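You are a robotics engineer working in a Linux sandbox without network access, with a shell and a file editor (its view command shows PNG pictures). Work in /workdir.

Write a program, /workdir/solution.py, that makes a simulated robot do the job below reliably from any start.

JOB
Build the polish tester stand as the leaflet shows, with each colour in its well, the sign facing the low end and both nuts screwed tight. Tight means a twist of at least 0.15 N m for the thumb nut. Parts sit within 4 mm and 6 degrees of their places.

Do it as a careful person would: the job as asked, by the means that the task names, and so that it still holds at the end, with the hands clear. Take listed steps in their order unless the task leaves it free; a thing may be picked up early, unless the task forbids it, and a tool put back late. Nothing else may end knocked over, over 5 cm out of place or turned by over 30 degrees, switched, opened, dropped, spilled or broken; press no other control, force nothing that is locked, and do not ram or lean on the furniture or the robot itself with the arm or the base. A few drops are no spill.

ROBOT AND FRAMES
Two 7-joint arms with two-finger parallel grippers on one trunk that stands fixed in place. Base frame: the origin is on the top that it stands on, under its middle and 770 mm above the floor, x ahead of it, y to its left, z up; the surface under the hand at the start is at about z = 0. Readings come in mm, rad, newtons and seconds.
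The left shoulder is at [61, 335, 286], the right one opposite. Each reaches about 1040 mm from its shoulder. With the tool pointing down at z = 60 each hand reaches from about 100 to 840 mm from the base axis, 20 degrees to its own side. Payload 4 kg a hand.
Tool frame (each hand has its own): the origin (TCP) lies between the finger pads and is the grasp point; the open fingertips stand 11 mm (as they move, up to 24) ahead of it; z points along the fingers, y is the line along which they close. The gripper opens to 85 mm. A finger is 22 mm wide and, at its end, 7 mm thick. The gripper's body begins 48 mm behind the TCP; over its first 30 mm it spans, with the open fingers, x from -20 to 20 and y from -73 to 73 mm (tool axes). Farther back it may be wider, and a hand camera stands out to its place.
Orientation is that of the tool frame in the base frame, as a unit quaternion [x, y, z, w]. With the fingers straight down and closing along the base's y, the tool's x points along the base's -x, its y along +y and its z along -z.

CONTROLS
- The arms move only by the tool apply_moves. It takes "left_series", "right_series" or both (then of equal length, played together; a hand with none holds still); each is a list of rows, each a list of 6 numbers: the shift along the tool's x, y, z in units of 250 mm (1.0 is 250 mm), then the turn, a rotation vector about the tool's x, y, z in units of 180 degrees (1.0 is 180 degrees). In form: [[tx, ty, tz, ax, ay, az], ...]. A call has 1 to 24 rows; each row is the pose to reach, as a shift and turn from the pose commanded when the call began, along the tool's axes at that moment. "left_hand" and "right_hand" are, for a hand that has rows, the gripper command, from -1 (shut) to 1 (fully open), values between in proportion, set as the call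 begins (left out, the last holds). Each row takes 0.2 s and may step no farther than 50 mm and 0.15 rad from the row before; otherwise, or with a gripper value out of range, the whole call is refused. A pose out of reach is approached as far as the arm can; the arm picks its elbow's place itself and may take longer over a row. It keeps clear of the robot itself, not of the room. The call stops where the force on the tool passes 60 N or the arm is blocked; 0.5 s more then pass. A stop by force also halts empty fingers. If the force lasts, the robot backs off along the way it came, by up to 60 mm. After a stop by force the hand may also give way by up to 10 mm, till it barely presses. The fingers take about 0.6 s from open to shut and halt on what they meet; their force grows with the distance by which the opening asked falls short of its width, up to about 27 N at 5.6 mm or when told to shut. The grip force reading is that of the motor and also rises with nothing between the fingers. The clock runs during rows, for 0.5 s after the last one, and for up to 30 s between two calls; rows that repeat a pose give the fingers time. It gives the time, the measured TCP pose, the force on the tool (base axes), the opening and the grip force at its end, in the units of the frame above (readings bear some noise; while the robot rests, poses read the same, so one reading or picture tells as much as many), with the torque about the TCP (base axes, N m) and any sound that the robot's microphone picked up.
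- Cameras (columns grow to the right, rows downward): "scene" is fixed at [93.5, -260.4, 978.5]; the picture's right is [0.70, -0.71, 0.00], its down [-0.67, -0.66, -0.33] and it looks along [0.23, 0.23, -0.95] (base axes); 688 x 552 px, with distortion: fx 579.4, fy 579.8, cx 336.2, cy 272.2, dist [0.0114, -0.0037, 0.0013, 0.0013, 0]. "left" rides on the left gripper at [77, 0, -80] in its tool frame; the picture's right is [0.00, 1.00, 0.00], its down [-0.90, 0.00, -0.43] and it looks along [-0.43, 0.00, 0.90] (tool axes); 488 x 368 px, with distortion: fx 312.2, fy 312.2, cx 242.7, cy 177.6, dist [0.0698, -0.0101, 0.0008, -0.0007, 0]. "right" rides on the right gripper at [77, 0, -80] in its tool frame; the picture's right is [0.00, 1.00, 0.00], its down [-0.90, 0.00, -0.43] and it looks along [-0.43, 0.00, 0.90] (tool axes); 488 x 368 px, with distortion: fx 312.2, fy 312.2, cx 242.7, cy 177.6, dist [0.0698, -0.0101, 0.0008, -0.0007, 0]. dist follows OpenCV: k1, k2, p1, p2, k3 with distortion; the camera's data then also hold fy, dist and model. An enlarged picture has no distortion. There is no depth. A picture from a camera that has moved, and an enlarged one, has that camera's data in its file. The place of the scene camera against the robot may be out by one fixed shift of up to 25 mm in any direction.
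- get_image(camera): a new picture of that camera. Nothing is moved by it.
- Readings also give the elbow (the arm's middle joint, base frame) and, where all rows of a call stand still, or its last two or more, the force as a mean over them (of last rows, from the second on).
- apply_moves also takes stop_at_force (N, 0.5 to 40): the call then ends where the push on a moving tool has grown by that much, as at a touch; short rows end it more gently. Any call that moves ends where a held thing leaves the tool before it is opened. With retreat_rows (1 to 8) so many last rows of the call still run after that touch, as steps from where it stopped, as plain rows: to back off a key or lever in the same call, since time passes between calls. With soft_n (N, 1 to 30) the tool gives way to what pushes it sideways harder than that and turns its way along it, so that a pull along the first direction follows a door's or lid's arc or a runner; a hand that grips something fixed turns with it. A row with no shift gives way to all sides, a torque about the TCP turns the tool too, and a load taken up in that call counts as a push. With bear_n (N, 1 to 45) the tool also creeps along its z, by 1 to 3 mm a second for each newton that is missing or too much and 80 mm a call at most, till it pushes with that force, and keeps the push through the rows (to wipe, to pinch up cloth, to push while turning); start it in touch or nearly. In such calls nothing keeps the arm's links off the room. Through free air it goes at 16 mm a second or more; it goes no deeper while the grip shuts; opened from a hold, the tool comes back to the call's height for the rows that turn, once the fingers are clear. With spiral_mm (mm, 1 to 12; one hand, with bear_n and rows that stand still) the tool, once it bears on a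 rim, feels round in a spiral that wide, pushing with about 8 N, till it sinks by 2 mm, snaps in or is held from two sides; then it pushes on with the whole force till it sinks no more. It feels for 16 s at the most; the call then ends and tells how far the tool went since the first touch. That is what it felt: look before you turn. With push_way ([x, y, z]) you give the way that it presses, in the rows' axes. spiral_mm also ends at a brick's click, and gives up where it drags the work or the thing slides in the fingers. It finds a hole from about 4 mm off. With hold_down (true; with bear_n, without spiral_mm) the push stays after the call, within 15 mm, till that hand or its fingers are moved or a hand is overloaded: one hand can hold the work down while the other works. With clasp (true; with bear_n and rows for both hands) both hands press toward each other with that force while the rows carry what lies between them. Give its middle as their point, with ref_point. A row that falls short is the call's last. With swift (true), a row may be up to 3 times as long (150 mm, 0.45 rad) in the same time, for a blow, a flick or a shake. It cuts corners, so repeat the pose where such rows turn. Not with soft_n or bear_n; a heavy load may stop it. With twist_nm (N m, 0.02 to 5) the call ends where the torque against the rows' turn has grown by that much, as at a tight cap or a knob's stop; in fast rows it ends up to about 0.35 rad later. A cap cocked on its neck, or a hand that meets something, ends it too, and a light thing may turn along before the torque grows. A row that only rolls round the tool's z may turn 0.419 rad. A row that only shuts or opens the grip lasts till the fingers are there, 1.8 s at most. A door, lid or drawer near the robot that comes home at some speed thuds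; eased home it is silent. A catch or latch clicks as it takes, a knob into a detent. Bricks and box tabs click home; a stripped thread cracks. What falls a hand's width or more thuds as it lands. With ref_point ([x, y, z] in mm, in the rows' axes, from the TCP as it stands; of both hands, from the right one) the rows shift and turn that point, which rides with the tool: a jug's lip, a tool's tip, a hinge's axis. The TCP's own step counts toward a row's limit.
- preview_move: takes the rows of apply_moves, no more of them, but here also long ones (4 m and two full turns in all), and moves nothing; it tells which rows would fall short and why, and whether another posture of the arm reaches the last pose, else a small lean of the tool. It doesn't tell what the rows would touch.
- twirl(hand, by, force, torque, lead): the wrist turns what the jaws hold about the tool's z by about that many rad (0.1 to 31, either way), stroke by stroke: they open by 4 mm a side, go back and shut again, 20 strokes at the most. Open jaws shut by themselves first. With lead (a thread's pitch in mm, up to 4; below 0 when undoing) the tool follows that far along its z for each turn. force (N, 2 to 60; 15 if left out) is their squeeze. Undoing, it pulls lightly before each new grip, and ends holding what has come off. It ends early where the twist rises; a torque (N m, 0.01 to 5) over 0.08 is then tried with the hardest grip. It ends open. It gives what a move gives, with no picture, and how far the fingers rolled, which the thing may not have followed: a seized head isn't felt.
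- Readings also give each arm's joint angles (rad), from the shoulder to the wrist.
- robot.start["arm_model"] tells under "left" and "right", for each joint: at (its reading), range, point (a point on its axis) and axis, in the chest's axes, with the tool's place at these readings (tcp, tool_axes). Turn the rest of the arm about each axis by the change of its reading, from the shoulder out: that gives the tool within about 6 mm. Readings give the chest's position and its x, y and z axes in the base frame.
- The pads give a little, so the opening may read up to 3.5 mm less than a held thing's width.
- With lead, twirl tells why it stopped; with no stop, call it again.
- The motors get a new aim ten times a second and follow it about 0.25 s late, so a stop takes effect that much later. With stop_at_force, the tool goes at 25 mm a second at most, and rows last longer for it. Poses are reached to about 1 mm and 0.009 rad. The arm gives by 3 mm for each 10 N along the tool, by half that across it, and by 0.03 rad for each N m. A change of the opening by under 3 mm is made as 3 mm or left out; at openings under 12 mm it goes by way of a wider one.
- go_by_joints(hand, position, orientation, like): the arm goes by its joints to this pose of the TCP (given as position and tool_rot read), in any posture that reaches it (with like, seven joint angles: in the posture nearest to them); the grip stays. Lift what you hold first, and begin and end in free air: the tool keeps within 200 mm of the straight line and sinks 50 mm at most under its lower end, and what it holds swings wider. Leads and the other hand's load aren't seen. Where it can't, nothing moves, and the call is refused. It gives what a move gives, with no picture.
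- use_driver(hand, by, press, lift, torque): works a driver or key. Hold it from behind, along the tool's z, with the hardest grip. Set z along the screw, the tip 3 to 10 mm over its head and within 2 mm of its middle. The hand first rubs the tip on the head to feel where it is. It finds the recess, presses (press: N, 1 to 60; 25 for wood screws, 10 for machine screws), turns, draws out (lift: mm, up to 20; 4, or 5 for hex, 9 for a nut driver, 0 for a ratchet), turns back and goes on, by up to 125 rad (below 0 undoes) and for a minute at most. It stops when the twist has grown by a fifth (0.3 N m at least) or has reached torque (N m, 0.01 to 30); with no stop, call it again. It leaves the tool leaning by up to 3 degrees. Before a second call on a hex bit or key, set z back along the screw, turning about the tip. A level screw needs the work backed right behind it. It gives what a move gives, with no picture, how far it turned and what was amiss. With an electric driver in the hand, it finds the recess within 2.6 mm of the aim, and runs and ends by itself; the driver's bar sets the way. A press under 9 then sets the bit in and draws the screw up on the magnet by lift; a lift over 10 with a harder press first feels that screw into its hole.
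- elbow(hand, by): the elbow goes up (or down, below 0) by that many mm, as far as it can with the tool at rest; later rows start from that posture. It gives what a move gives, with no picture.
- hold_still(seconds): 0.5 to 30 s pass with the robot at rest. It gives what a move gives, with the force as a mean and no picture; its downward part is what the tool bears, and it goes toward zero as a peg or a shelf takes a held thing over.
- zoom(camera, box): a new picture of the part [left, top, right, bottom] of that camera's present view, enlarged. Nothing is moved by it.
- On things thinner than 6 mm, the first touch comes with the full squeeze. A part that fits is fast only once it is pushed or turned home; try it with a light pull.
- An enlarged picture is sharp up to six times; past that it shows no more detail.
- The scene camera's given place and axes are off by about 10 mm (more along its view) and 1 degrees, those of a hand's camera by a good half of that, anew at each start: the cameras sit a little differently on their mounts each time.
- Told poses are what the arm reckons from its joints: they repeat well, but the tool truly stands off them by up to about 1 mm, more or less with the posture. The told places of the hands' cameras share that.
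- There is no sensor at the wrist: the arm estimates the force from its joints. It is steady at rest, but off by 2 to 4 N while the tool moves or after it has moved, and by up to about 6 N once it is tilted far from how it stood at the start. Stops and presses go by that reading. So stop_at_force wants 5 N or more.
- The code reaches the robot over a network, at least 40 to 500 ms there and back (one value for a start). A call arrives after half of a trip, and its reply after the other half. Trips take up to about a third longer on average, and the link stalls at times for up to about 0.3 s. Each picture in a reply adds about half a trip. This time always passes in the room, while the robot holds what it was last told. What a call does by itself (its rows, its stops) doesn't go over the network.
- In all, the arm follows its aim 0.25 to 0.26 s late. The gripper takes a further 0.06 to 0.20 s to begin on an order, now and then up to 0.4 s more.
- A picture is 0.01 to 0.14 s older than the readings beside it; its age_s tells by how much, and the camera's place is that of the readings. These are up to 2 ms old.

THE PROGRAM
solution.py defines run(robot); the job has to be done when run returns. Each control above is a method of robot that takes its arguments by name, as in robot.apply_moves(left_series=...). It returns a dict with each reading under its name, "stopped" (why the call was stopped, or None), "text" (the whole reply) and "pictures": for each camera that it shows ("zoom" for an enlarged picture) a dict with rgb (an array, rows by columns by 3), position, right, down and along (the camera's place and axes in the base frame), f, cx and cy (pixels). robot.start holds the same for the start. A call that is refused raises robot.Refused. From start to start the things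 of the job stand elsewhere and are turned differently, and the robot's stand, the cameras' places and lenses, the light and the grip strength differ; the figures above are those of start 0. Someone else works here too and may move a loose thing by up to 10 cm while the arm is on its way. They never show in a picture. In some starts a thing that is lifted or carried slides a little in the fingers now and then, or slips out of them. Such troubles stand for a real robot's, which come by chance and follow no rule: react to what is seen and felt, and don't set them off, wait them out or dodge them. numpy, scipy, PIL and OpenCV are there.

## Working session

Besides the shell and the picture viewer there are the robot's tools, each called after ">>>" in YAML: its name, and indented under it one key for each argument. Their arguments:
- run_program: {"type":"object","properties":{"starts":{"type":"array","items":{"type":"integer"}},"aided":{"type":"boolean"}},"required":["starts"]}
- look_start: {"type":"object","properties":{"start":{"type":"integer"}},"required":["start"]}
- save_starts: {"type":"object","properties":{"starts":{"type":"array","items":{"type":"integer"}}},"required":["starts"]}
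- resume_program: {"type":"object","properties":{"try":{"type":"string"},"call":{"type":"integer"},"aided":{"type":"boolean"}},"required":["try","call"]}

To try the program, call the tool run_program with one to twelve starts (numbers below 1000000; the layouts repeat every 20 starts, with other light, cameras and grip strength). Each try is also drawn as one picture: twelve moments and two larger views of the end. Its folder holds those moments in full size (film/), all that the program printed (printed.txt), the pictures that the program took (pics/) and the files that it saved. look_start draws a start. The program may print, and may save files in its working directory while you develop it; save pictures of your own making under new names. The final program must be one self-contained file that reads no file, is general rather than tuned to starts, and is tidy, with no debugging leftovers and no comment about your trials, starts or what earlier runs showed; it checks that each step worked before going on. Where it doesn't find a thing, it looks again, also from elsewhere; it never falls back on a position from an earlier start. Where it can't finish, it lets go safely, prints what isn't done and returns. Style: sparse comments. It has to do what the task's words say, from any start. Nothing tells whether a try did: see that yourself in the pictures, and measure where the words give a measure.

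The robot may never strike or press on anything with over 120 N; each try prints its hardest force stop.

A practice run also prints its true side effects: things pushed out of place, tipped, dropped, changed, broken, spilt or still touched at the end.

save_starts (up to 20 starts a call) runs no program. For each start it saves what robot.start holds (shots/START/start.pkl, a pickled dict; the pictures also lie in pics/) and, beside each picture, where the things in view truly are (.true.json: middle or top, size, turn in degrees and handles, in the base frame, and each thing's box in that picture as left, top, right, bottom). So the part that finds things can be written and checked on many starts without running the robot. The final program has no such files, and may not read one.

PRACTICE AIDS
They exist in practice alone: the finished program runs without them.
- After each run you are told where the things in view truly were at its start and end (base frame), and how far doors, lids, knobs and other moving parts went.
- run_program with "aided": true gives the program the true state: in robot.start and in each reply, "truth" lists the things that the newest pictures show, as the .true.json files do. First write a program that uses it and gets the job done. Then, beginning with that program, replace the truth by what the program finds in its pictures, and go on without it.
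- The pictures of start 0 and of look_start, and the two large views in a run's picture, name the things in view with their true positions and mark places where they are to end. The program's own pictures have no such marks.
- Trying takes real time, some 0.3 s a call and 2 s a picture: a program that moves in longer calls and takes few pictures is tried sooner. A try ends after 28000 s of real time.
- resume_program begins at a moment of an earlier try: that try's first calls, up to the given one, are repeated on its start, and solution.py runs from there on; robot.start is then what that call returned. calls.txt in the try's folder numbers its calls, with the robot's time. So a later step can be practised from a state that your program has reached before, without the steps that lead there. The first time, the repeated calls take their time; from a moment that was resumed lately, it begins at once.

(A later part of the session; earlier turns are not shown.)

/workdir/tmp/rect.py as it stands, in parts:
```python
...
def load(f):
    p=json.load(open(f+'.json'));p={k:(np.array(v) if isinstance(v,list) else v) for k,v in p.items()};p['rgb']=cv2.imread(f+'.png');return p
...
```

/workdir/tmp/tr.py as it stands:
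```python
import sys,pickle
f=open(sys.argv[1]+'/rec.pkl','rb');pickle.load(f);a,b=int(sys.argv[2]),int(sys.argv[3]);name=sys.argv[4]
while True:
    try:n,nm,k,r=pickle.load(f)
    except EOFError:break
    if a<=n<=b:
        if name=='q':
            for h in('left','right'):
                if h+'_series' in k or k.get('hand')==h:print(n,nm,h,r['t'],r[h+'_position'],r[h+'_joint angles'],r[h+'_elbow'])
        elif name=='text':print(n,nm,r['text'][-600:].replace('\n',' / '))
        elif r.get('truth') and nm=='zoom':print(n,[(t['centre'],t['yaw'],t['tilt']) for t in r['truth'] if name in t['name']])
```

```bash
cd /workdir; ls runs/011_start2; grep -v "line_up" runs/011_start2/log.txt | cut -c1-200 | head -70
```

```text
calls.txt
film
film.png
log.txt
pics
printed.txt
rec.pkl
solution.py
states.pkl
[2 4s] elbow 
[17 31s] elbow 
[28 51s] calibrate False (0.0 0.0 0.0 | 0.0 0.0 0.0) (0.0 0.0 0.0 | 0.0 0.0 0.0) (304.0 64.0 0.0 | 0.0 0.0 65.2) 0.12
[31 61s] elbow 
[39 75s] elbow 
[43 82s] elbow 
[46 90s] elbow 
[56 107s] calibrate True (3.0 7.3 10.7 | -0.4 0.1 0.0) (3.2 -0.8 1.8 | -0.1 0.4 -0.2) (316.9 45.8 -0.0 | 0.0 -0.0 155.6) 0.87
[56 107s] found leaf [650 -66 132]/0.6 boar [316 305   3]/1.0 boar [ 315 -240    2]/1.0 tray [190 298  16]/1.0 tray [297 320  16]/1.0 sign [420 316  36]/1.0 red  [ 411 -187   43]/1.0 oran [ 210 -227  
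[56 107s] checkpoint 0
[56 107s] ===== side
[56 107s] plan right w10 (0.0 55.0 140.8 | 127.3 127.3 0.0) tilts [0. 0.] True 1.21
[58 121s] plan right w10 (0.0 55.0 140.8 | 127.3 127.3 0.0) tilts [0. 0.] True 1.22
[60 125s] elbow 
[62 128s] study 0.92 (0.5 0.1 0.8 | 0.1 0.0 0.0) [ 354.7 -280.3   91.9] 1.00
[64 132s] feel False to go 0.2 F [-0.7 -0.7  0.6]  q3 -2.07
[65 133s] grip 0 -> 9.9
[67 140s] apply_moves right hand out of reach, approached as far as the arm can: row 22 (row 22: joint 1, 7 at its end (1 is at the shoulder); short by 9.0 mm and 0.052 rad)
[67 140s] SETBACK <run_path>.Setback: the right arm stopped: out of reach
[68 141s] apply_moves right hand out of reach, approached as far as the arm can: row 2 (row 2: joint 1, 7 at its end (1 is at the shoulder); short by 9.0 mm and 0.052 rad)
[68 141s] SETBACK <run_path>.Setback: the right arm stopped: out of reach
[69 142s] apply_moves right hand out of reach, approached as far as the arm can: row 2 (row 2: joint 1, 7 at its end (1 is at the shoulder); short by 9.0 mm and 0.052 rad)
[69 142s] SETBACK <run_path>.Setback: the right arm stopped: out of reach
[70 144s] apply_moves right hand out of reach, approached as far as the arm can: row 2 (row 2: joint 1, 7 at its end (1 is at the shoulder); short by 9.0 mm and 0.052 rad)
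[70 144s] SETBACK <run_path>.Setback: the right arm stopped: out of reach
[70 144s] END real 201 s
```

```bash
cd /workdir; python3 tmp/tr.py runs/011_start2 25 70 q | cut -c1-200
```

```text
25 apply_moves right 48.1 [251.9, 64.5, 243.1] [1.759, 0.321, 0.447, 1.82, 0.365, 0.949, -1.543] [40.1, -196.0, 684.3]
27 apply_moves right 51.3 [339.9, -36.2, 389.2] [1.607, -0.293, 0.496, 2.033, 0.559, 0.773, -0.401] [70.1, -447.7, 690.0]
29 apply_moves right 56.2 [264.3, -492.7, 402.9] [0.67, -0.698, 0.97, 1.784, 0.166, 1.489, -1.089] [-143.9, -501.9, 611.0]
30 apply_moves left 57.4 [289.4, 493.9, 401.2] [-2.154, 1.047, -2.342, 1.843, 0.511, 1.417, -1.196] [-152.9, 623.1, 499.9]
31 elbow left 61.0 [289.2, 493.0, 401.1] [-2.969, 0.298, -1.948, 1.838, -0.391, 1.401, 0.026] [-59.0, 336.0, 689.9]
32 apply_moves left 64.2 [313.5, 307.6, 435.2] [-2.098, 0.506, -2.32, 1.738, 0.049, 1.443, 0.819] [-54.2, 495.0, 656.0]
34 apply_moves left 67.5 [312.5, 99.5, 243.1] [-0.838, 0.248, -1.393, 2.135, -0.201, 0.742, 1.187] [117.0, 409.0, 695.1]
36 apply_moves left 70.5 [276.9, 84.9, 243.1] [-0.707, -0.497, -1.03, 2.304, -0.85, 0.85, 0.932] [-102.0, 202.9, 652.9]
38 apply_moves left 72.3 [277.6, 85.7, 243.1] [-0.709, -0.494, -1.028, 2.304, -0.848, 0.85, 0.935] [-101.3, 204.2, 654.0]
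39 elbow left 74.7 [277.6, 85.6, 243.1] [-0.148, -0.22, -0.817, 2.307, -0.379, 0.571, 0.37] [-36.0, 322.9, 696.0]
40 apply_moves left 77.0 [260.6, 47.7, 244.0] [-0.702, -0.689, -1.346, 2.082, -0.49, 0.901, -0.468] [-154.9, 161.8, 606.1]
42 apply_moves left 78.7 [260.6, 47.9, 244.0] [-0.702, -0.689, -1.346, 2.084, -0.49, 0.899, -0.466] [-155.2, 162.0, 607.2]
43 elbow left 81.8 [260.8, 48.1, 243.8] [-0.915, -0.18, -2.051, 2.087, 0.349, 0.815, -1.381] [-1.1, 275.0, 699.0]
44 apply_moves left 86.2 [269.2, 514.1, 362.2] [-2.449, 0.592, -1.89, 1.806, 0.094, 1.363, -0.819] [-126.1, 465.9, 638.1]
45 apply_moves right 87.5 [264.5, -492.4, 402.6] [0.672, -0.698, 0.972, 1.782, 0.166, 1.489, -1.087] [-143.0, -502.0, 612.1]
46 elbow right 90.5 [264.3, -492.6, 402.8] [-0.187, -0.199, 0.85, 1.78, -0.333, 1.567, -0.323] [-18.2, -322.9, 699.0]
47 apply_moves right 94.1 [320.1, -274.9, 434.9] [0.534, -0.264, 0.604, 1.723, -0.284, 1.545, 1.367] [-28.0, -389.0, 692.9]
49 apply_moves right 97.1 [325.3, -1.7, 243.9] [0.899, 0.232, 0.38, 1.93, -0.635, 0.965, 1.662] [126.0, -256.0, 694.9]
51 apply_moves right 100.5 [286.2, 3.7, 244.8] [1.292, 0.024, 0.367, 2.169, -0.124, 0.508, 0.215] [69.0, -319.9, 706.0]
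53 apply_moves right 103.9 [261.0, 48.2, 243.1] [2.246, 0.478, 1.223, 1.878, -0.07, 0.878, -1.073] [-57.0, -169.1, 657.0]
55 apply_moves right 107.2 [348.3, -51.5, 390.5] [2.133, -0.489, 0.764, 2.049, 0.894, 1.004, -0.689] [169.0, -490.0, 660.1]
57 apply_moves right 121.1 [358.8, -274.4, 332.9] [1.981, -0.501, 1.243, 1.812, 0.471, 1.515, -0.815] [147.0, -506.0, 658.1]
59 apply_moves right 122.9 [359.0, -274.2, 332.9] [1.983, -0.499, 1.243, 1.812, 0.473, 1.513, -0.813] [147.0, -506.0, 658.1]
60 elbow right 124.9 [358.0, -273.9, 333.0] [1.66, -0.185, 1.299, 1.813, 0.183, 1.382, -0.403] [76.0, -400.0, 701.0]
61 apply_moves right 127.8 [410.4, -280.5, 186.8] [2.381, -0.473, 1.974, 2.009, 0.52, 1.005, -0.663] [204.9, -447.8, 663.1]
63 apply_moves right 129.7 [409.6, -281.1, 177.6] [2.381, -0.485, 1.984, 2.03, 0.536, 0.972, -0.674] [209.0, -451.1, 661.0]
64 apply_moves right 131.8 [409.6, -280.4, 148.0] [2.45, -0.529, 2.068, 2.073, 0.599, 0.888, -0.726] [229.2, -451.0, 651.8]
65 apply_moves right 133.2 [409.7, -280.5, 148.2] [2.45, -0.527, 2.068, 2.075, 0.599, 0.888, -0.726] [229.2, -451.0, 651.8]
66 apply_moves right 134.6 [409.6, -280.7, 178.6] [2.384, -0.48, 1.99, 2.03, 0.529, 0.97, -0.668] [207.1, -450.0, 661.9]
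67 apply_moves right 140.0 [366.6, -43.3, 355.6] [3.063, -0.45, 1.909, 1.429, 0.419, 1.555, -3.061] [237.9, -330.3, 666.9]
68 apply_moves right 141.2 [365.4, -42.9, 356.3] [3.054, -0.44, 1.908, 1.436, 0.412, 1.545, -3.067] [233.9, -331.0, 669.1]
69 apply_moves right 142.5 [365.4, -43.0, 355.9] [3.054, -0.44, 1.908, 1.438, 0.412, 1.545, -3.067] [234.9, -331.1, 669.1]
70 apply_moves right 143.7 [364.2, -42.5, 355.6] [3.065, -0.429, 1.932, 1.438, 0.398, 1.538, -3.063] [229.8, -329.1, 671.0]
```

```bash
cd /workdir; grep -v "line_up" runs/011_start12/log.txt | cut -c1-330 | sed -n 5,75p
```

```text
[26 42s] ===== side
[26 42s] plan right w10 (0.0 55.0 140.8 | 127.3 127.3 0.0) tilts [0. 0.] True 0.94
[28 52s] plan right w10 (0.0 55.0 140.8 | 127.3 127.3 0.0) tilts [0. 0.] True 0.97
[30 54s] study 0.72 (-0.5 -0.4 0.7 | 0.0 0.0 -0.0) [ 404.3 -230.6   92.7] 1.00
[32 58s] feel False to go 0.3 F [-1.3 -1.2 -0.8]  q3 -0.87
[33 59s] grip 0 -> 9.9
[36 64s] stand 0.89 (0.4 0.9 0.4 | -0.1 0.0 -0.1)
[38 67s] stand 0.85 (-0.2 -1.8 -0.6 | 0.2 0.0 0.1)
[39 67s] load 0.68 (0.8 0.7 -0.7 | 0.3 -0.2 0.1)
[39 67s]    part vs seat (1.7 2.2 39.6 | 0.3 -0.6 -0.2)
[41 72s] feel False to go 2.6 F [-1.2  1.5  4.4] (0.1 0.9 -0.6 | 0.1 0.1 -0.2) q3 -0.50
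[42 72s] stand 0.78 (0.0 0.4 0.2 | -0.1 -0.0 0.1)
[43 72s] load 0.82 (2.0 2.1 -2.0 | 0.9 -0.1 1.0)
[43 72s]    part vs seat (1.4 1.3 -2.2 | 0.8 0.0 0.6)
[44 73s] grip 24 -> 23.9
[46 74s] stand 0.66 (0.1 -0.2 -0.9 | -0.0 -0.0 -0.2) s[ 0.  -0.3]
[46 74s] checkpoint 1
[46 74s] ===== side
[46 74s] plan right w10 (0.0 55.0 140.8 | 127.3 127.3 0.0) tilts [0. 0.] True 0.83
[48 78s] plan right w10 (0.0 55.0 140.8 | 127.3 127.3 0.0) tilts [0. 0.] True 0.83
[50 81s] study 0.80 (-0.3 -0.8 -0.4 | 0.0 -0.1 -0.1) [ 403.5 -285.5   91.5] 1.00
[52 84s] feel False to go 0.2 F [ 0.9 -1.9 -1.4]  q3 -0.92
[53 85s] grip 0 -> 9.9
[56 91s] stand 0.78 (-0.3 0.2 -0.4 | -0.1 0.0 0.0) s[-0.1  0.1]
[58 94s] stand 0.71 (-0.1 -0.2 -0.1 | 0.0 0.1 0.1) s[-0.1  0.2]
[59 94s] load 0.67 (0.4 0.1 1.5 | 0.0 0.1 0.2)
[59 94s]    part vs seat (-0.0 -0.3 41.1 | 0.0 -0.0 0.3)
[61 99s] feel True to go 4.0 F [-0.3 -1.6  2.1] (-0.0 0.8 1.0 | 0.0 0.1 0.2) q3 -0.57
[62 99s] stand 0.73 (0.2 0.5 0.2 | -0.0 -0.0 -0.0) s[-0.2  0. ]
[63 99s] load 0.67 (0.8 0.7 1.3 | 0.2 -0.0 0.2)
[63 99s]    part vs seat (0.3 0.1 0.4 | 0.2 -0.1 0.3)
[64 101s] grip 24 -> 23.9
[66 103s] stand 0.67 (-0.2 -0.4 0.4 | 0.0 0.1 0.1) s[0. 0.] s[0.2 0.3]
[66 103s] checkpoint 2
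[66 103s] ===== brace
[66 103s] plan right w8 (-2.8 0.0 32.4 | 0.0 165.0 0.0) tilts [15. 15.] True 1.47
[69 110s] plan right w8 (-2.8 0.0 32.4 | 0.0 165.0 0.0) tilts [14. 15.] True 1.46
[71 112s] study 0.81 (-0.5 -0.2 -0.4 | -0.3 0.5 0.0) [392.8 315.6  23.2] 1.00
[73 116s] feel False to go 0.5 F [-0.1  0.2  0.4]  q3 -0.91
[74 117s] grip 0 -> 8.1
[77 122s] elbow 
[79 125s] stand 0.80 (0.6 -0.9 0.5 | -0.0 -0.2 -0.1) s[-0.1 -0. ] s[-0.   0.3]
[81 128s] stand 0.79 (-0.9 0.2 -0.3 | -0.1 -0.0 -0.1) s[-0.1 -0.3] s[0.  0.4]
[82 128s] load 0.70 (-0.7 1.1 1.5 | 0.0 0.5 0.3)
[82 128s]    part vs seat (-1.2 1.9 63.4 | 0.2 0.6 0.2)
[84 132s] feel True to go 37.6 F [ 0.5  1.2 -0.3] (-0.7 -0.3 34.6 | -0.3 -0.2 0.2) q3 -0.16
[86 133s] stand 0.79 (-0.2 0.2 -0.3 | 0.0 0.0 0.0) s[-0.1 -0.1] s[0.  0.4]
[87 133s] load 0.76 (-0.9 1.2 1.3 | 0.1 0.5 0.3)
[87 133s]    part vs seat (1.5 0.8 44.1 | 0.3 0.4 -0.0)
[89 136s] feel True to go 37.6 F [ 0.4  0.  -0.7] (-0.8 0.0 34.6 | 0.0 -0.1 0.1) q3 -0.16
[91 137s] stand 0.83 (0.3 -0.2 0.0 | -0.0 -0.0 -0.1) s[-0.1  0.1] s[0.  0.3]
[92 137s] load 0.76 (-0.7 1.2 1.4 | 0.1 -0.1 0.4)
[92 137s]    part vs seat (3.1 0.5 44.4 | 0.1 -0.6 0.3)
[94 141s] feel True to go 38.6 F [-0.4 -0.4  1.8] (0.1 0.3 35.5 | 0.2 0.7 -0.3) q3 -0.17
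[96 142s] stand 0.78 (-0.1 0.1 0.0 | 0.0 0.0 0.0) s[-0.1  0.1] s[-0.1  0.3]
[97 142s] load 0.74 (-0.6 1.2 1.3 | 0.2 -0.1 0.3)
[97 142s]    part vs seat (1.5 -0.1 43.0 | 0.2 -0.2 0.2)
[99 146s] feel True to go 37.4 F [-0.4  0.   0.8] (0.4 -0.6 34.4 | -0.1 -0.7 0.3) q3 -0.15
[100 151s] work_in [  1.5  -0.1 -12.1] [ 0.6 -0.4  2.4] the right tool went since the first touch: [0.9, 0.0, -11.1] / stopped in row 2 (right hand): it sank and bears again, or is held from two sides; the commanded pose is now the measured one
[102 152s] stand 0.80 (-0.0 0.1 -0.0 | -0.0 -0.0 0.0) s[-0.1  0.2] s[0.  0.5]
[103 152s] load 0.77 (-0.0 1.2 1.6 | 0.2 -2.6 0.3)
[103 152s]    part vs seat (1.5 0.2 44.2 | 0.2 -2.3 0.1)
[105 156s] feel True to go 29.6 F [1.  1.2 1. ] (-0.2 0.7 26.6 | 0.2 0.3 -0.2) q3 -0.17
[106 175s] work_in [ -1.   -0.2 -26.6] [4.8 7.1 6.9] the right tool went since the first touch: [-1.3, -0.2, -0.1]
[107 175s] stand 0.77 (-0.9 0.5 -0.1 | 0.1 0.0 -0.0) s[-0.3  0.1] s[-0.5 -0.1]
[108 175s] load 0.81 (-0.4 0.9 2.1 | 0.1 -3.1 0.5)
[108 175s]    part vs seat (0.9 0.3 0.2 | -0.4 -0.0 -0.2)
[109 177s] grip 22 -> 22.0
[110 178s] SETBACK <run_path>.Setback: the right arm stopped: out of reach
[111 179s] plan right w8 (2.8 0.0 32.4 | 178.5 0.0 -23.5) tilts [15. 15.] True 1.70
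[114 186s] plan right w8 (2.8 0.0 32.4 | 178.5 0.0 -23.5) tilts [15. 15.] True 2.38
```

```bash
cd /workdir; cat tmp/t13.py; python3 tmp/t13.py runs/011_start12 78 112 | cut -c1-220; python3 tmp/tr.py runs/011_start12 83 95 q
```

```text
exec(open('dev.py').read())
def items(f):
    f=open(f,'rb')
    while True:
        try:yield pickle.load(f)
        except EOFError:return
def P(r,h):return pose(r[h+'_position'],Rotation.from_quat(r[h+'_tool_rot']).as_matrix())
d=sys.argv[1];a,b=int(sys.argv[2]),int(sys.argv[3])
it=items(d+'/rec.pkl');st,_=next(it);T={h:P(st,h) for h in HANDS};Q={h:np.array(st[h+'_joint angles']) for h in HANDS};C=dict(T)
for n,nm,k,r in it:
    if nm=='zoom':continue
    for h in HANDS:
        N=P(r,h);q=np.array(r[h+'_joint angles'])
        if h+'_series' in k:
            row=np.array(k[h+'_series'][-1]);D=pose(row[:3]*250,turn(row[3:]*np.pi));G=T[h]@D;C[h]=C[h]@D
            if r['stopped']:C[h]=N
            if a<=n<=b:print(n,h[0],len(k[h+'_series']),'S' if r['stopped'] else ' ',[x[:4] for x in k if 'series' not in x],'move',(G[:3,3]-T[h][:3,3]).round(1),'err',(N[:3,3]-G[:3,3]).round(1),np.degrees(turn_of(N[:3,:3]@G[:3,:3].T)).round(2),'cum',(N[:3,3]-C[h][:3,3]).round(1))
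        elif k.get('hand')==h:C[h]=N
        T[h]=N;Q[h]=q
78 r 15   [] move [ -20.  -184.4   -0. ] err [ 0.5 -0.2 -0.5] [ 0.24 -0.05 -0.07] cum [ 0.5 -0.2 -0.5]
80 r 7   [] move [   0.1   -0.6 -107. ] err [ 0.2 -0.4 -0.3] [-0.39  0.03 -0.02] cum [ 0.8 -0.1 -0.8]
83 r 3   [] move [ -1.4   1.4 -23.6] err [-0.1  0.3  0.3] [ 0.21 -0.05  0.21] cum [ 0.8  0.1 -0.5]
84 r 22 S ['stop'] move [ -0.1   0.  -43. ] err [ 0.5  0.1 37.7] [0.27 0.2  0.13] cum [0. 0. 0.]
85 r 3   [] move [-0.8 -0.2  9.4] err [-0.7 -0.2  0.2] [-0.24 -0.38 -0.26] cum [-0.7 -0.2  0.2]
88 r 2   [] move [-0.1  0.5 -4.1] err [ 0.3 -0.1  0.3] [-0.15 -0.1   0.08] cum [-0.4 -0.4  0.5]
89 r 22 S ['stop'] move [  0.3  -0.1 -43.1] err [ 0.7  0.4 37.3] [0.18 0.33 0.17] cum [0. 0. 0.]
90 r 3   [] move [-0.8 -0.   9.4] err [-1.4 -0.3  0.1] [-0.04  0.07  0.1 ] cum [-1.4 -0.3  0.1]
93 r 2   [] move [ 0.6 -0.1 -4.2] err [0.6 0.2 0.6] [-0.18 -0.26 -0.15] cum [-0.8 -0.1  0.7]
94 r 22 S ['stop'] move [  0.2  -0.1 -43.2] err [-0.3  0.1 38.1] [-0.11 -0.51 -0.25] cum [0. 0. 0.]
95 r 3   [] move [0.5 0.  8.5] err [-0.   0.3 -0.7] [-0.02  0.37  0.25] cum [-0.   0.3 -0.7]
98 r 2   [] move [ 0.   0.5 -3.7] err [-0.1 -0.5  0.2] [-0.08  0.05 -0.01] cum [-0.2 -0.3 -0.5]
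99 r 22 S ['stop'] move [ -0.1   0.1 -42.9] err [ 0.2  0.3 37.6] [0.23 0.42 0.13] cum [0. 0. 0.]
100 r 2 S ['bear', 'spir', 'push'] move [0. 0. 0.] err [  1.5  -0.3 -12.1] [ 0.66  7.19 -0.05] cum [0. 0. 0.]
101 r 5   [] move [-1.5 -0.3 21.7] err [ 0.1  0.  -0.1] [-0.13 -0.04  0.06] cum [ 0.1  0.  -0.1]
104 r 2   [] move [-0.8 -0.3 -4.2] err [0.3 0.3 0.8] [ 0.54  0.07 -0.11] cum [0.4 0.3 0.7]
105 r 22 S ['stop'] move [ -0.1   0.2 -43.2] err [-0.3 -0.4 29. ] [-0.59 -0.3  -0.18] cum [0. 0. 0.]
106 r 2   ['bear', 'spir', 'push'] move [0. 0. 0.] err [ -1.   -0.2 -26.6] [ 0.87 -0.16 -0.44] cum [ -1.   -0.2 -26.6]
109 r 1   ['righ'] move [0. 0. 0.] err [ 0.   0.1 -0.1] [-0.1   0.12  0.13] cum [ -1.   -0.1 -26.7]
110 r 3   [] move [ 8.4 -1.1 39. ] err [-2.9 -4.5 -5.3] [-0.43  0.29 -0.61] cum [ -3.9  -5.2 -32. ]
111 r 3   [] move [ 5.3 -0.6 24.4] err [0.5 0.1 0.9] [0. 0. 0.] cum [ -3.3  -5.3 -31.2]
112 r 24   [] move [-18.8  -4.2 149.8] err [-0.2  0.6 -0.8] [-0.13  0.03  0.05] cum [ -3.   -5.3 -31.9]
83 apply_moves right 129.8 [372.0, 128.5, 116.7] [0.932, 0.864, 0.166, 1.187, -0.347, 1.29, -0.768] [256.0, -76.0, 558.0]
84 apply_moves right 131.6 [372.4, 128.6, 111.4] [0.927, 0.873, 0.161, 1.19, -0.351, 1.278, -0.761] [258.1, -74.9, 556.0]
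85 apply_moves right 132.8 [370.9, 128.2, 121.0] [0.937, 0.857, 0.168, 1.187, -0.344, 1.293, -0.78] [253.1, -76.9, 561.1]
88 apply_moves right 134.2 [371.1, 128.6, 117.2] [0.935, 0.862, 0.166, 1.19, -0.346, 1.286, -0.778] [254.0, -76.0, 559.0]
89 apply_moves right 136.2 [372.1, 128.9, 111.4] [0.93, 0.871, 0.161, 1.192, -0.349, 1.278, -0.77] [257.0, -74.8, 555.8]
90 apply_moves right 137.4 [369.9, 128.6, 120.9] [0.932, 0.857, 0.161, 1.189, -0.346, 1.293, -0.777] [254.0, -77.9, 561.0]
93 apply_moves right 139.0 [371.1, 128.7, 117.3] [0.941, 0.855, 0.168, 1.201, -0.34, 1.274, -0.785] [252.0, -75.9, 560.9]
94 apply_moves right 140.8 [371.0, 128.7, 112.2] [0.946, 0.857, 0.169, 1.211, -0.339, 1.255, -0.791] [251.1, -75.0, 560.0]
95 apply_moves right 142.0 [371.5, 129.0, 120.0] [0.932, 0.859, 0.161, 1.187, -0.342, 1.29, -0.78] [254.8, -76.9, 560.0]
```

```bash
cd /workdir; grep -v "line_up" runs/011_start0/log.txt | cut -c1-420 | awk '/checkpoint 12/{f=1} f' | grep -v "stand\|plan\|study" | head -90; cat runs/011_start0/printed.txt | tail -20
```

```text
[339 518s] checkpoint 12
[339 518s] ===== nut
[346 534s] feel False to go 0.4 F [0.5 0.4 1.3]  q3 -0.11
[347 536s] grip 0 -> 25.7
[355 548s] load 0.72 (-0.4 0.6 0.6 | -0.0 -0.3 -0.0)
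[355 548s]    part vs seat (0.4 1.1 37.8 | -0.2 -0.4 0.0)
[357 552s] feel True to go 14.0 F [-0.5 -0.8  1.1] (0.5 -0.4 11.0 | 0.1 0.0 -0.0) q3 -0.14
[359 552s] load 0.68 (-0.4 0.6 0.2 | -0.1 -0.9 -0.0)
[359 552s]    part vs seat (1.4 -0.3 10.2 | -0.0 -0.5 0.0)
[360 560s] None [[279.3, 89.2, 211.8], 38.8, [-1.4, 0.3, 0.5], [-0.02, -0.31, 0.09]] 0.88 [[279.0, 89.0, 188.0], [219.0, -399.0, 10.0]]
[360 560s] twirl fingers rolled: 1.501 / strokes: 2
[363 570s] None [[279.2, 88.0, 211.8], 38.4, [-0.8, 0.2, 0.0], [0.07, -0.08, 0.11]] 3.056 [[280.0, 89.0, 187.0], [219.0, -399.0, 10.0]]
[363 570s] twirl fingers rolled: 3.002 / strokes: 2
[366 629s] None [[279.1, 88.6, 211.7], 38.4, [-1.4, 0.4, -0.1], [0.09, -0.3, 0.11]] 2.567 [[279.0, 89.0, 185.0], [219.0, -399.0, 10.0]]
[366 629s] twirl fingers rolled: 12.008 / strokes: 5
[369 686s] the grip shut on nothing [[279.3, 89.2, 217.4], 0.0, [-0.4, -0.1, 2.6], [0.11, -0.27, 0.06]] 0.665 [[280.0, 89.0, 184.0], [219.0, -399.0, 10.0]]
[369 686s] twirl fingers rolled: 10.123 / strokes: 4 / stopped: the grip shut on nothing
[373 688s] checkpoint 13
[373 688s] ===== nut
[377 696s] SETBACK <run_path>.Setback: it lies otherwise than it seemed
[384 716s] feel False to go 0.6 F [ 0.1  0.5 -0.5]  q3 -0.92
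[385 717s] grip 0 -> 26.0
[388 723s] elbow 
[392 732s] load 0.81 (1.4 0.6 -0.0 | -0.0 -0.3 -0.1)
[394 735s] feel False to go 3.8 F [-1.3  2.   4.8]  q3 0.17
[395 736s] grip 40 -> 40.0
[404 753s] feel False to go 0.8 F [-2.8  1.  -0.7]  q3 0.06
[405 754s] grip 0 -> 25.2
[410 763s] load 0.79 (0.0 -0.4 -0.8 | -0.1 0.3 0.0)
[412 766s] feel False to go 1.7 F [0.3 0.6 3.4]  q3 -0.44
[413 767s] grip 40 -> 39.3
[423 790s] feel False to go 1.1 F [-0.3  0.2 -0.2]  q3 -0.18
[424 791s] grip 0 -> 25.7
[431 801s] load 0.72 (0.5 0.7 1.0 | 0.1 -0.5 0.0)
[431 801s]    part vs seat (2.1 0.7 38.2 | 0.2 -0.8 0.0)
[433 806s] feel True to go 8.5 F [0.8 0.2 0.6] (1.0 -0.2 5.5 | 0.0 -0.1 0.0) q3 0.41
[435 806s] load 0.69 (0.1 0.7 0.7 | 0.2 0.1 0.0)
[435 806s]    part vs seat (0.2 0.0 5.2 | 0.1 0.5 0.0)
[436 815s] None [[419.0, 43.8, 206.4], 38.8, [-0.5, -0.7, -0.1], [0.14, -0.14, 0.19]] 1.084 [[279.0, 89.0, 184.0], [419.0, 43.0, 187.0]]
[436 815s] twirl fingers rolled: 1.501 / strokes: 2
[439 833s] None [[417.9, 43.6, 207.0], 38.4, [0.2, 0.8, 1.8], [-0.05, -0.25, 0.06]] 1.639 [[279.0, 89.0, 184.0], [419.0, 43.0, 187.0]]
[439 833s] twirl fingers rolled: 3.002 / strokes: 3
[442 893s] None [[418.8, 41.8, 206.6], 38.4, [-0.8, -0.6, 0.1], [0.03, -0.23, 0.05]] 1.169 [[278.0, 88.0, 184.0], [419.0, 42.0, 185.0]]
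[442 893s] twirl fingers rolled: 12.008 / strokes: 6
[445 952s] None [[418.4, 42.5, 206.1], 38.4, [0.4, -0.3, 0.9], [0.0, -0.11, 0.26]] 0.688 [[278.0, 88.0, 184.0], [419.0, 43.0, 183.0]]
[445 952s] twirl fingers rolled: 12.008 / strokes: 6
[445 952s] END real 2005 s
nut: it lies otherwise than it seemed
dev stop time
```

```bash
cd /workdir; grep -h -i "slipped\|left the" runs/0{08,09,10,11}_*/log.txt | cut -c1-200; grep -c . runs/011_start8/log.txt; grep -v "line_up\|stand\| load\|part vs" runs/011_start8/log.txt | cut -c1-170 | sed -n 5,60p
```

```text
[92 140s] apply_moves right joints allow a turn about the tool's z of: [2.793, -4.712] / stopped in row 3 (right hand): the held thing left the tool; the commanded pose is now the measured one
[92 140s] SETBACK <run_path>.Setback: it slipped out of the fingers
[93 140s] apply_moves right joints allow a turn about the tool's z of: [2.793, -4.712] / stopped in row 1 (right hand): the held thing left the tool; the commanded pose is now the measured one
[73 125s] apply_moves stopped in row 4 (right hand): the held thing left the tool; the commanded pose is now the measured one
[74 126s] SETBACK <run_path>.Setback: it slipped out of the fingers
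[99 166s] apply_moves heard: thud / stopped in row 17 (right hand): the held thing left the tool; the commanded pose is now the measured one
[100 167s] SETBACK <run_path>.Setback: it slipped out of the fingers
93
[26 46s] ===== side
[26 46s] plan right w10 (0.0 55.0 140.8 | 127.3 127.3 0.0) tilts [0. 0.] True 0.97
[28 57s] plan right w10 (0.0 55.0 140.8 | 127.3 127.3 0.0) tilts [0. 0.] True 0.97
[30 60s] study 0.90 (0.2 -0.1 0.7 | 0.2 0.0 0.1) [ 354.8 -279.6   92.9] 1.00
[32 64s] feel False to go 0.5 F [ 0.2  0.1 -0.2]  q3 -0.75
[33 65s] grip 0 -> 9.9
[44 80s] feel True to go 17.7 F [ 0.  -0.7  1.2] (-0.2 0.7 14.4 | 0.3 0.0 0.1) q3 -0.62
[49 85s] feel True to go 17.1 F [ 1.2 -0.4  1.6] (0.9 -0.3 14.4 | -0.3 -0.4 0.2) q3 -0.61
[54 90s] feel True to go 17.1 F [-0.1 -0.7  1.3] (-1.7 -1.1 14.2 | -0.1 0.5 -0.2) q3 -0.61
[59 95s] feel True to go 17.2 F [ 1.7 -1.1  0.5] (0.7 1.2 14.1 | 0.2 -0.3 0.1) q3 -0.61
[60 112s] work_in [ 3.6  1.1 -0.6] [3.1 1.4 7. ] the right tool went since the first touch: [0.6, -3.2, -0.6]
[61 114s] SETBACK <run_path>.Setback: the right arm stopped: out of reach
[69 124s] feel True to go 17.6 F [-0.4 -0.1  1.5] (-0.6 0.7 14.7 | -0.2 0.1 -0.1) q3 -0.56
[74 129s] feel True to go 16.7 F [ 0.  -1.5 -0.1] (1.0 -0.3 13.8 | -0.1 -0.0 0.0) q3 -0.56
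[79 134s] feel True to go 17.2 F [-1.  -1.7  1.3] (-0.8 -0.1 14.3 | -0.1 0.2 0.4) q3 -0.55
[84 139s] feel True to go 17.2 F [0.2 0.5 0.8] (0.2 0.5 14.2 | -0.0 -0.0 0.0) q3 -0.55
[85 145s] work_in [  1.1  -1.  -14.2] [ 1.1 -0.5  1.7] the right tool went since the first touch: [-1.0, -0.9, -14.1] / stopped in row 2 (right hand): it sank and bears a
[88 147s] grip 24 -> 24.0
[90 148s] checkpoint 1
[90 148s] ===== side
[90 148s] plan right w10 (0.0 55.0 140.8 | 127.3 127.3 0.0) tilts [0. 0.] True 0.86
[92 152s] plan right w10 (0.0 55.0 140.8 | 127.3 127.3 0.0) tilts [0. 0.] True 0.86
[94 155s] study 0.91 (0.3 -0.1 1.0 | 0.1 0.1 0.1) [ 354.8 -334.9   93.1] 1.00
[96 159s] feel False to go 0.2 F [-0.8  0.4  1.2]  q3 -0.74
[97 160s] grip 0 -> 9.9
[99 166s] apply_moves heard: thud / stopped in row 17 (right hand): the held thing left the tool; the commanded pose is now the measured one
[99 166s] forget side
[100 167s] grip 85 -> 85.1
[100 167s] SETBACK <run_path>.Setback: it slipped out of the fingers
[104 175s] locate side None
[104 175s] locate side None
[108 184s] locate side (array([367.8, -49.6,  84.5]), '1.00')
[108 184s] plan right w10 (0.0 55.0 140.8 | 127.3 -127.3 0.0) tilts [0. 0.] True 0.23
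[110 187s] plan right w10 (0.0 55.0 140.8 | 127.3 -127.3 0.0) tilts [2. 0.] True 0.24
[112 190s] study 0.12 (-1.4 -0.5 0.4 | 0.1 0.2 -1.0) [364.  -48.6  85. ] 1.00
[112 190s] forget side
[112 190s] SETBACK <run_path>.Setback: it doesn't look as expected
[118 203s] locate side (array([ 245.9, -100.7,   90.3]), '0.96')
[118 203s] plan right w10 (0.0 55.0 140.8 | 127.3 -127.3 0.0) tilts [16.  0.] True 0.47
[120 208s] plan right w10 (0.0 55.0 140.8 | 127.3 -127.3 0.0) tilts [5. 0.] True 0.32
[122 211s] study 0.35 (-1.5 5.0 -6.0 | -0.1 -0.8 -2.3) [ 258.5 -105.4   85. ] 0.99
[124 214s] feel False to go 0.5 F [ 0.3 -2.9 -1.5]  q3 -1.84
[125 216s] grip 0 -> 0.0
[126 217s] grip 24 -> 24.0
[126 217s] SETBACK <run_path>.Setback: the fingers shut to 24 mm
[126 217s] END real 363 s
```

```bash
cd /workdir; grep -l -i "slipped" runs/0*/log.txt; python3 tmp/tr.py runs/011_start8 96 100 q; for d in 009_start8 010_start8; do grep -B4 -A12 "left the" runs/$d/log.txt | grep -v "line_up\|stand" | cut -c1-170 | head -24; done;  cat runs/011_start8/printed.txt | tail -5
```

```text
runs/008_start7/log.txt
runs/009_start0/log.txt
runs/011_start8/log.txt
96 apply_moves right 159.1 [409.7, -335.0, 149.1] [0.55, 0.374, 0.738, 2.077, -0.344, 0.813, 0.393] [197.9, -254.1, 676.1]
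97 apply_moves right 160.3 [409.6, -335.0, 149.3] [0.55, 0.372, 0.738, 2.077, -0.344, 0.815, 0.393] [197.9, -254.1, 676.1]
98 apply_moves right 161.6 [409.7, -335.0, 179.6] [0.588, 0.311, 0.768, 2.03, -0.276, 0.902, 0.326] [175.1, -262.0, 684.9]
99 apply_moves right 165.8 [331.4, -2.9, 356.0] [1.302, 0.29, 0.597, 1.396, -0.161, 1.506, -0.766] [99.0, -212.0, 687.9]
100 apply_moves right 167.3 [331.4, -2.9, 355.8] [1.302, 0.29, 0.597, 1.398, -0.161, 1.504, -0.766] [99.0, -212.0, 687.9]
side: the right arm stopped: out of reach
side: it slipped out of the fingers
side: it doesn't look as expected
side: the fingers shut to 24 mm
dev stop setbacks
```

```bash
cd /workdir; for d in 008_start7 009_start0; do echo == $d; grep -B7 -A6 "slipped" runs/$d/log.txt | grep -v "line_up\|stand" | cut -c1-190 | head -24; done; python3 tmp/tr.py runs/008_start7 86 93 q;python3 tmp/tr.py runs/009_start0 68 74 q; python3 - <<'E'
import pickle
f=open('/workdir/runs/011_start8/rec.pkl','rb');pickle.load(f)
while True:
    n,nm,k,r=pickle.load(f)
    if n==99: print(len(k['right_series'])); print(r['text']); break
E
```

```text
== 008_start7
[84 129s] plan right w10 (0.0 55.0 140.8 | 127.3 -127.3 0.0) tilts [0. 0.] True 0.27
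[86 131s] elbow right hand out of reach, approached as far as the arm can: row 1
[88 134s] study 0.74 (0.0 1.5 0.7 | 1.0 -0.1 -0.0) [ 363.  -171.1   93.7] 1.00
[90 137s] feel False to go 1.2 F [-1.1 -1.7  0.1]  q3 -0.85
[91 138s] grip 0 -> 9.9
[92 140s] apply_moves right joints allow a turn about the tool's z of: [2.793, -4.712] / stopped in row 3 (right hand): the held thing left the tool; the commanded pose is now the measured o
[92 140s] forget side
[92 140s] SETBACK <run_path>.Setback: it slipped out of the fingers
[93 140s] apply_moves right joints allow a turn about the tool's z of: [2.793, -4.712] / stopped in row 1 (right hand): the held thing left the tool; the commanded pose is now the measured o
[95 144s] elbow right hand out of reach, approached as far as the arm can: row 1
[99 151s] elbow right hand out of reach, approached as far as the arm can: row 1
[101 154s] locate side (array([ 357.1, -158.2,   92.6]), '1.00')
[101 154s] plan right w10 (0.0 55.0 140.8 | 127.3 -127.3 0.0) tilts [1. 0.] True 0.27
[103 156s] plan right w10 (0.0 55.0 140.8 | 127.3 -127.3 0.0) tilts [0. 0.] True 0.27
== 009_start0
[66 115s] plan right w10 (0.0 55.0 140.8 | 127.3 127.3 0.0) tilts [0. 0.] True 0.84
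[68 118s] study 0.90 (0.4 0.1 0.3 | 0.2 -0.1 -0.3) [ 354.9 -335.1   91.6] 1.00
[70 121s] feel False to go 0.3 F [0.3 1.1 0.4]  q3 -0.88
[71 122s] grip 0 -> 10.0
[73 125s] apply_moves stopped in row 4 (right hand): the held thing left the tool; the commanded pose is now the measured one
[73 125s] forget side
[74 126s] grip 85 -> 85.2
[74 126s] SETBACK <run_path>.Setback: it slipped out of the fingers
[78 133s] locate side (array([ 387.8, -334.9,   92.3]), '1.00')
[78 133s] plan right w10 (0.0 55.0 140.8 | 127.3 127.3 0.0) tilts [0. 0.] True 0.82
[80 136s] plan right w10 (0.0 55.0 140.8 | 127.3 127.3 0.0) tilts [0. 0.] True 0.82
[82 139s] study 0.84 (0.6 -0.2 -0.6 | 0.1 -0.2 -0.2) [ 387.1 -335.4   92. ] 1.00
[84 143s] feel False to go 0.8 F [ 0.7 -1.   1.7]  q3 0.24
[85 144s] grip 0 -> 10.0
86 elbow right 131.0 [369.6, -172.5, 339.2] [1.401, 0.117, 1.061, 1.686, -0.103, 1.398, -1.632] [78.0, -277.2, 702.9]
87 apply_moves right 133.5 [336.3, -123.9, 189.8] [1.356, 0.311, 0.92, 2.026, -0.314, 0.951, -1.319] [96.0, -201.0, 685.0]
89 apply_moves right 134.9 [335.2, -125.8, 181.6] [1.328, 0.318, 0.906, 2.051, -0.344, 0.923, -1.281] [99.9, -200.1, 683.9]
90 apply_moves right 136.9 [335.7, -124.8, 150.2] [1.274, 0.377, 0.853, 2.103, -0.419, 0.824, -1.204] [113.9, -179.9, 675.1]
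91 apply_moves right 137.9 [335.4, -124.9, 151.4] [1.276, 0.374, 0.855, 2.101, -0.415, 0.827, -1.206] [113.2, -181.1, 676.0]
92 apply_moves right 139.5 [335.9, -124.5, 182.0] [1.342, 0.318, 0.92, 2.051, -0.347, 0.92, -1.269] [99.0, -199.0, 684.0]
93 apply_moves right 140.2 [336.5, -124.3, 187.1] [1.349, 0.309, 0.927, 2.042, -0.335, 0.934, -1.281] [96.8, -201.9, 685.0]
69 apply_moves right 119.0 [408.5, -336.7, 178.1] [0.684, 0.347, 0.916, 2.035, -0.347, 0.923, 0.419] [179.0, -243.0, 680.1]
70 apply_moves right 121.0 [410.1, -335.2, 148.0] [0.653, 0.408, 0.883, 2.084, -0.424, 0.833, 0.475] [200.9, -231.9, 670.0]
71 apply_moves right 122.0 [409.9, -335.1, 147.7] [0.649, 0.405, 0.881, 2.087, -0.428, 0.827, 0.48] [199.9, -232.9, 671.0]
72 apply_moves right 123.2 [410.3, -334.8, 178.3] [0.698, 0.344, 0.922, 2.039, -0.349, 0.913, 0.405] [177.1, -242.0, 679.8]
73 apply_moves right 124.6 [410.2, -335.3, 285.1] [0.843, 0.166, 1.011, 1.824, -0.152, 1.222, 0.206] [116.1, -279.8, 699.9]
74 apply_moves right 126.0 [410.3, -335.4, 285.1] [0.841, 0.169, 1.011, 1.822, -0.154, 1.225, 0.208] [117.1, -279.0, 699.8]
17
t: 165.8
left_position: [320.9, 506.8, 379.6]
left_tool_rot: [0.776, 0.611, -0.019, 0.155]
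left_ft_force: [-1.4, -0.5, -0.9]
left_torque: [-0.06, -0.12, 0.33]
left_finger_gap: 85.1
left_grasp_force: 0.2
left_joint angles: [-2.896, -0.29, -1.609, 1.597, -0.522, 1.747, -0.052]
left_elbow: [180.1, 288.0, 687.1]
right_position: [331.4, -2.9, 356.0]
right_tool_rot: [1.0, -0.026, 0.0, 0.002]
right_ft_force: [1.4, -1.5, 0.3]
right_torque: [0.4, 0.21, 0.07]
right_finger_gap: 0.0
right_grasp_force: 22.6
right_joint angles: [1.302, 0.29, 0.597, 1.396, -0.161, 1.506, -0.766]
right_elbow: [99.0, -212.0, 687.9]
right joints allow a turn about the tool's z of: [2.967, -4.014]
chest position: [0.0, 0.0, 285.7]
chest axes: [[1.0, 0.0, 0.0], [0.0, 1.0, 0.0], [0.0, 0.0, 1.0]]
heard: thud
stopped in row 17 (right hand): the held thing left the tool; the commanded pose is now the measured one
```

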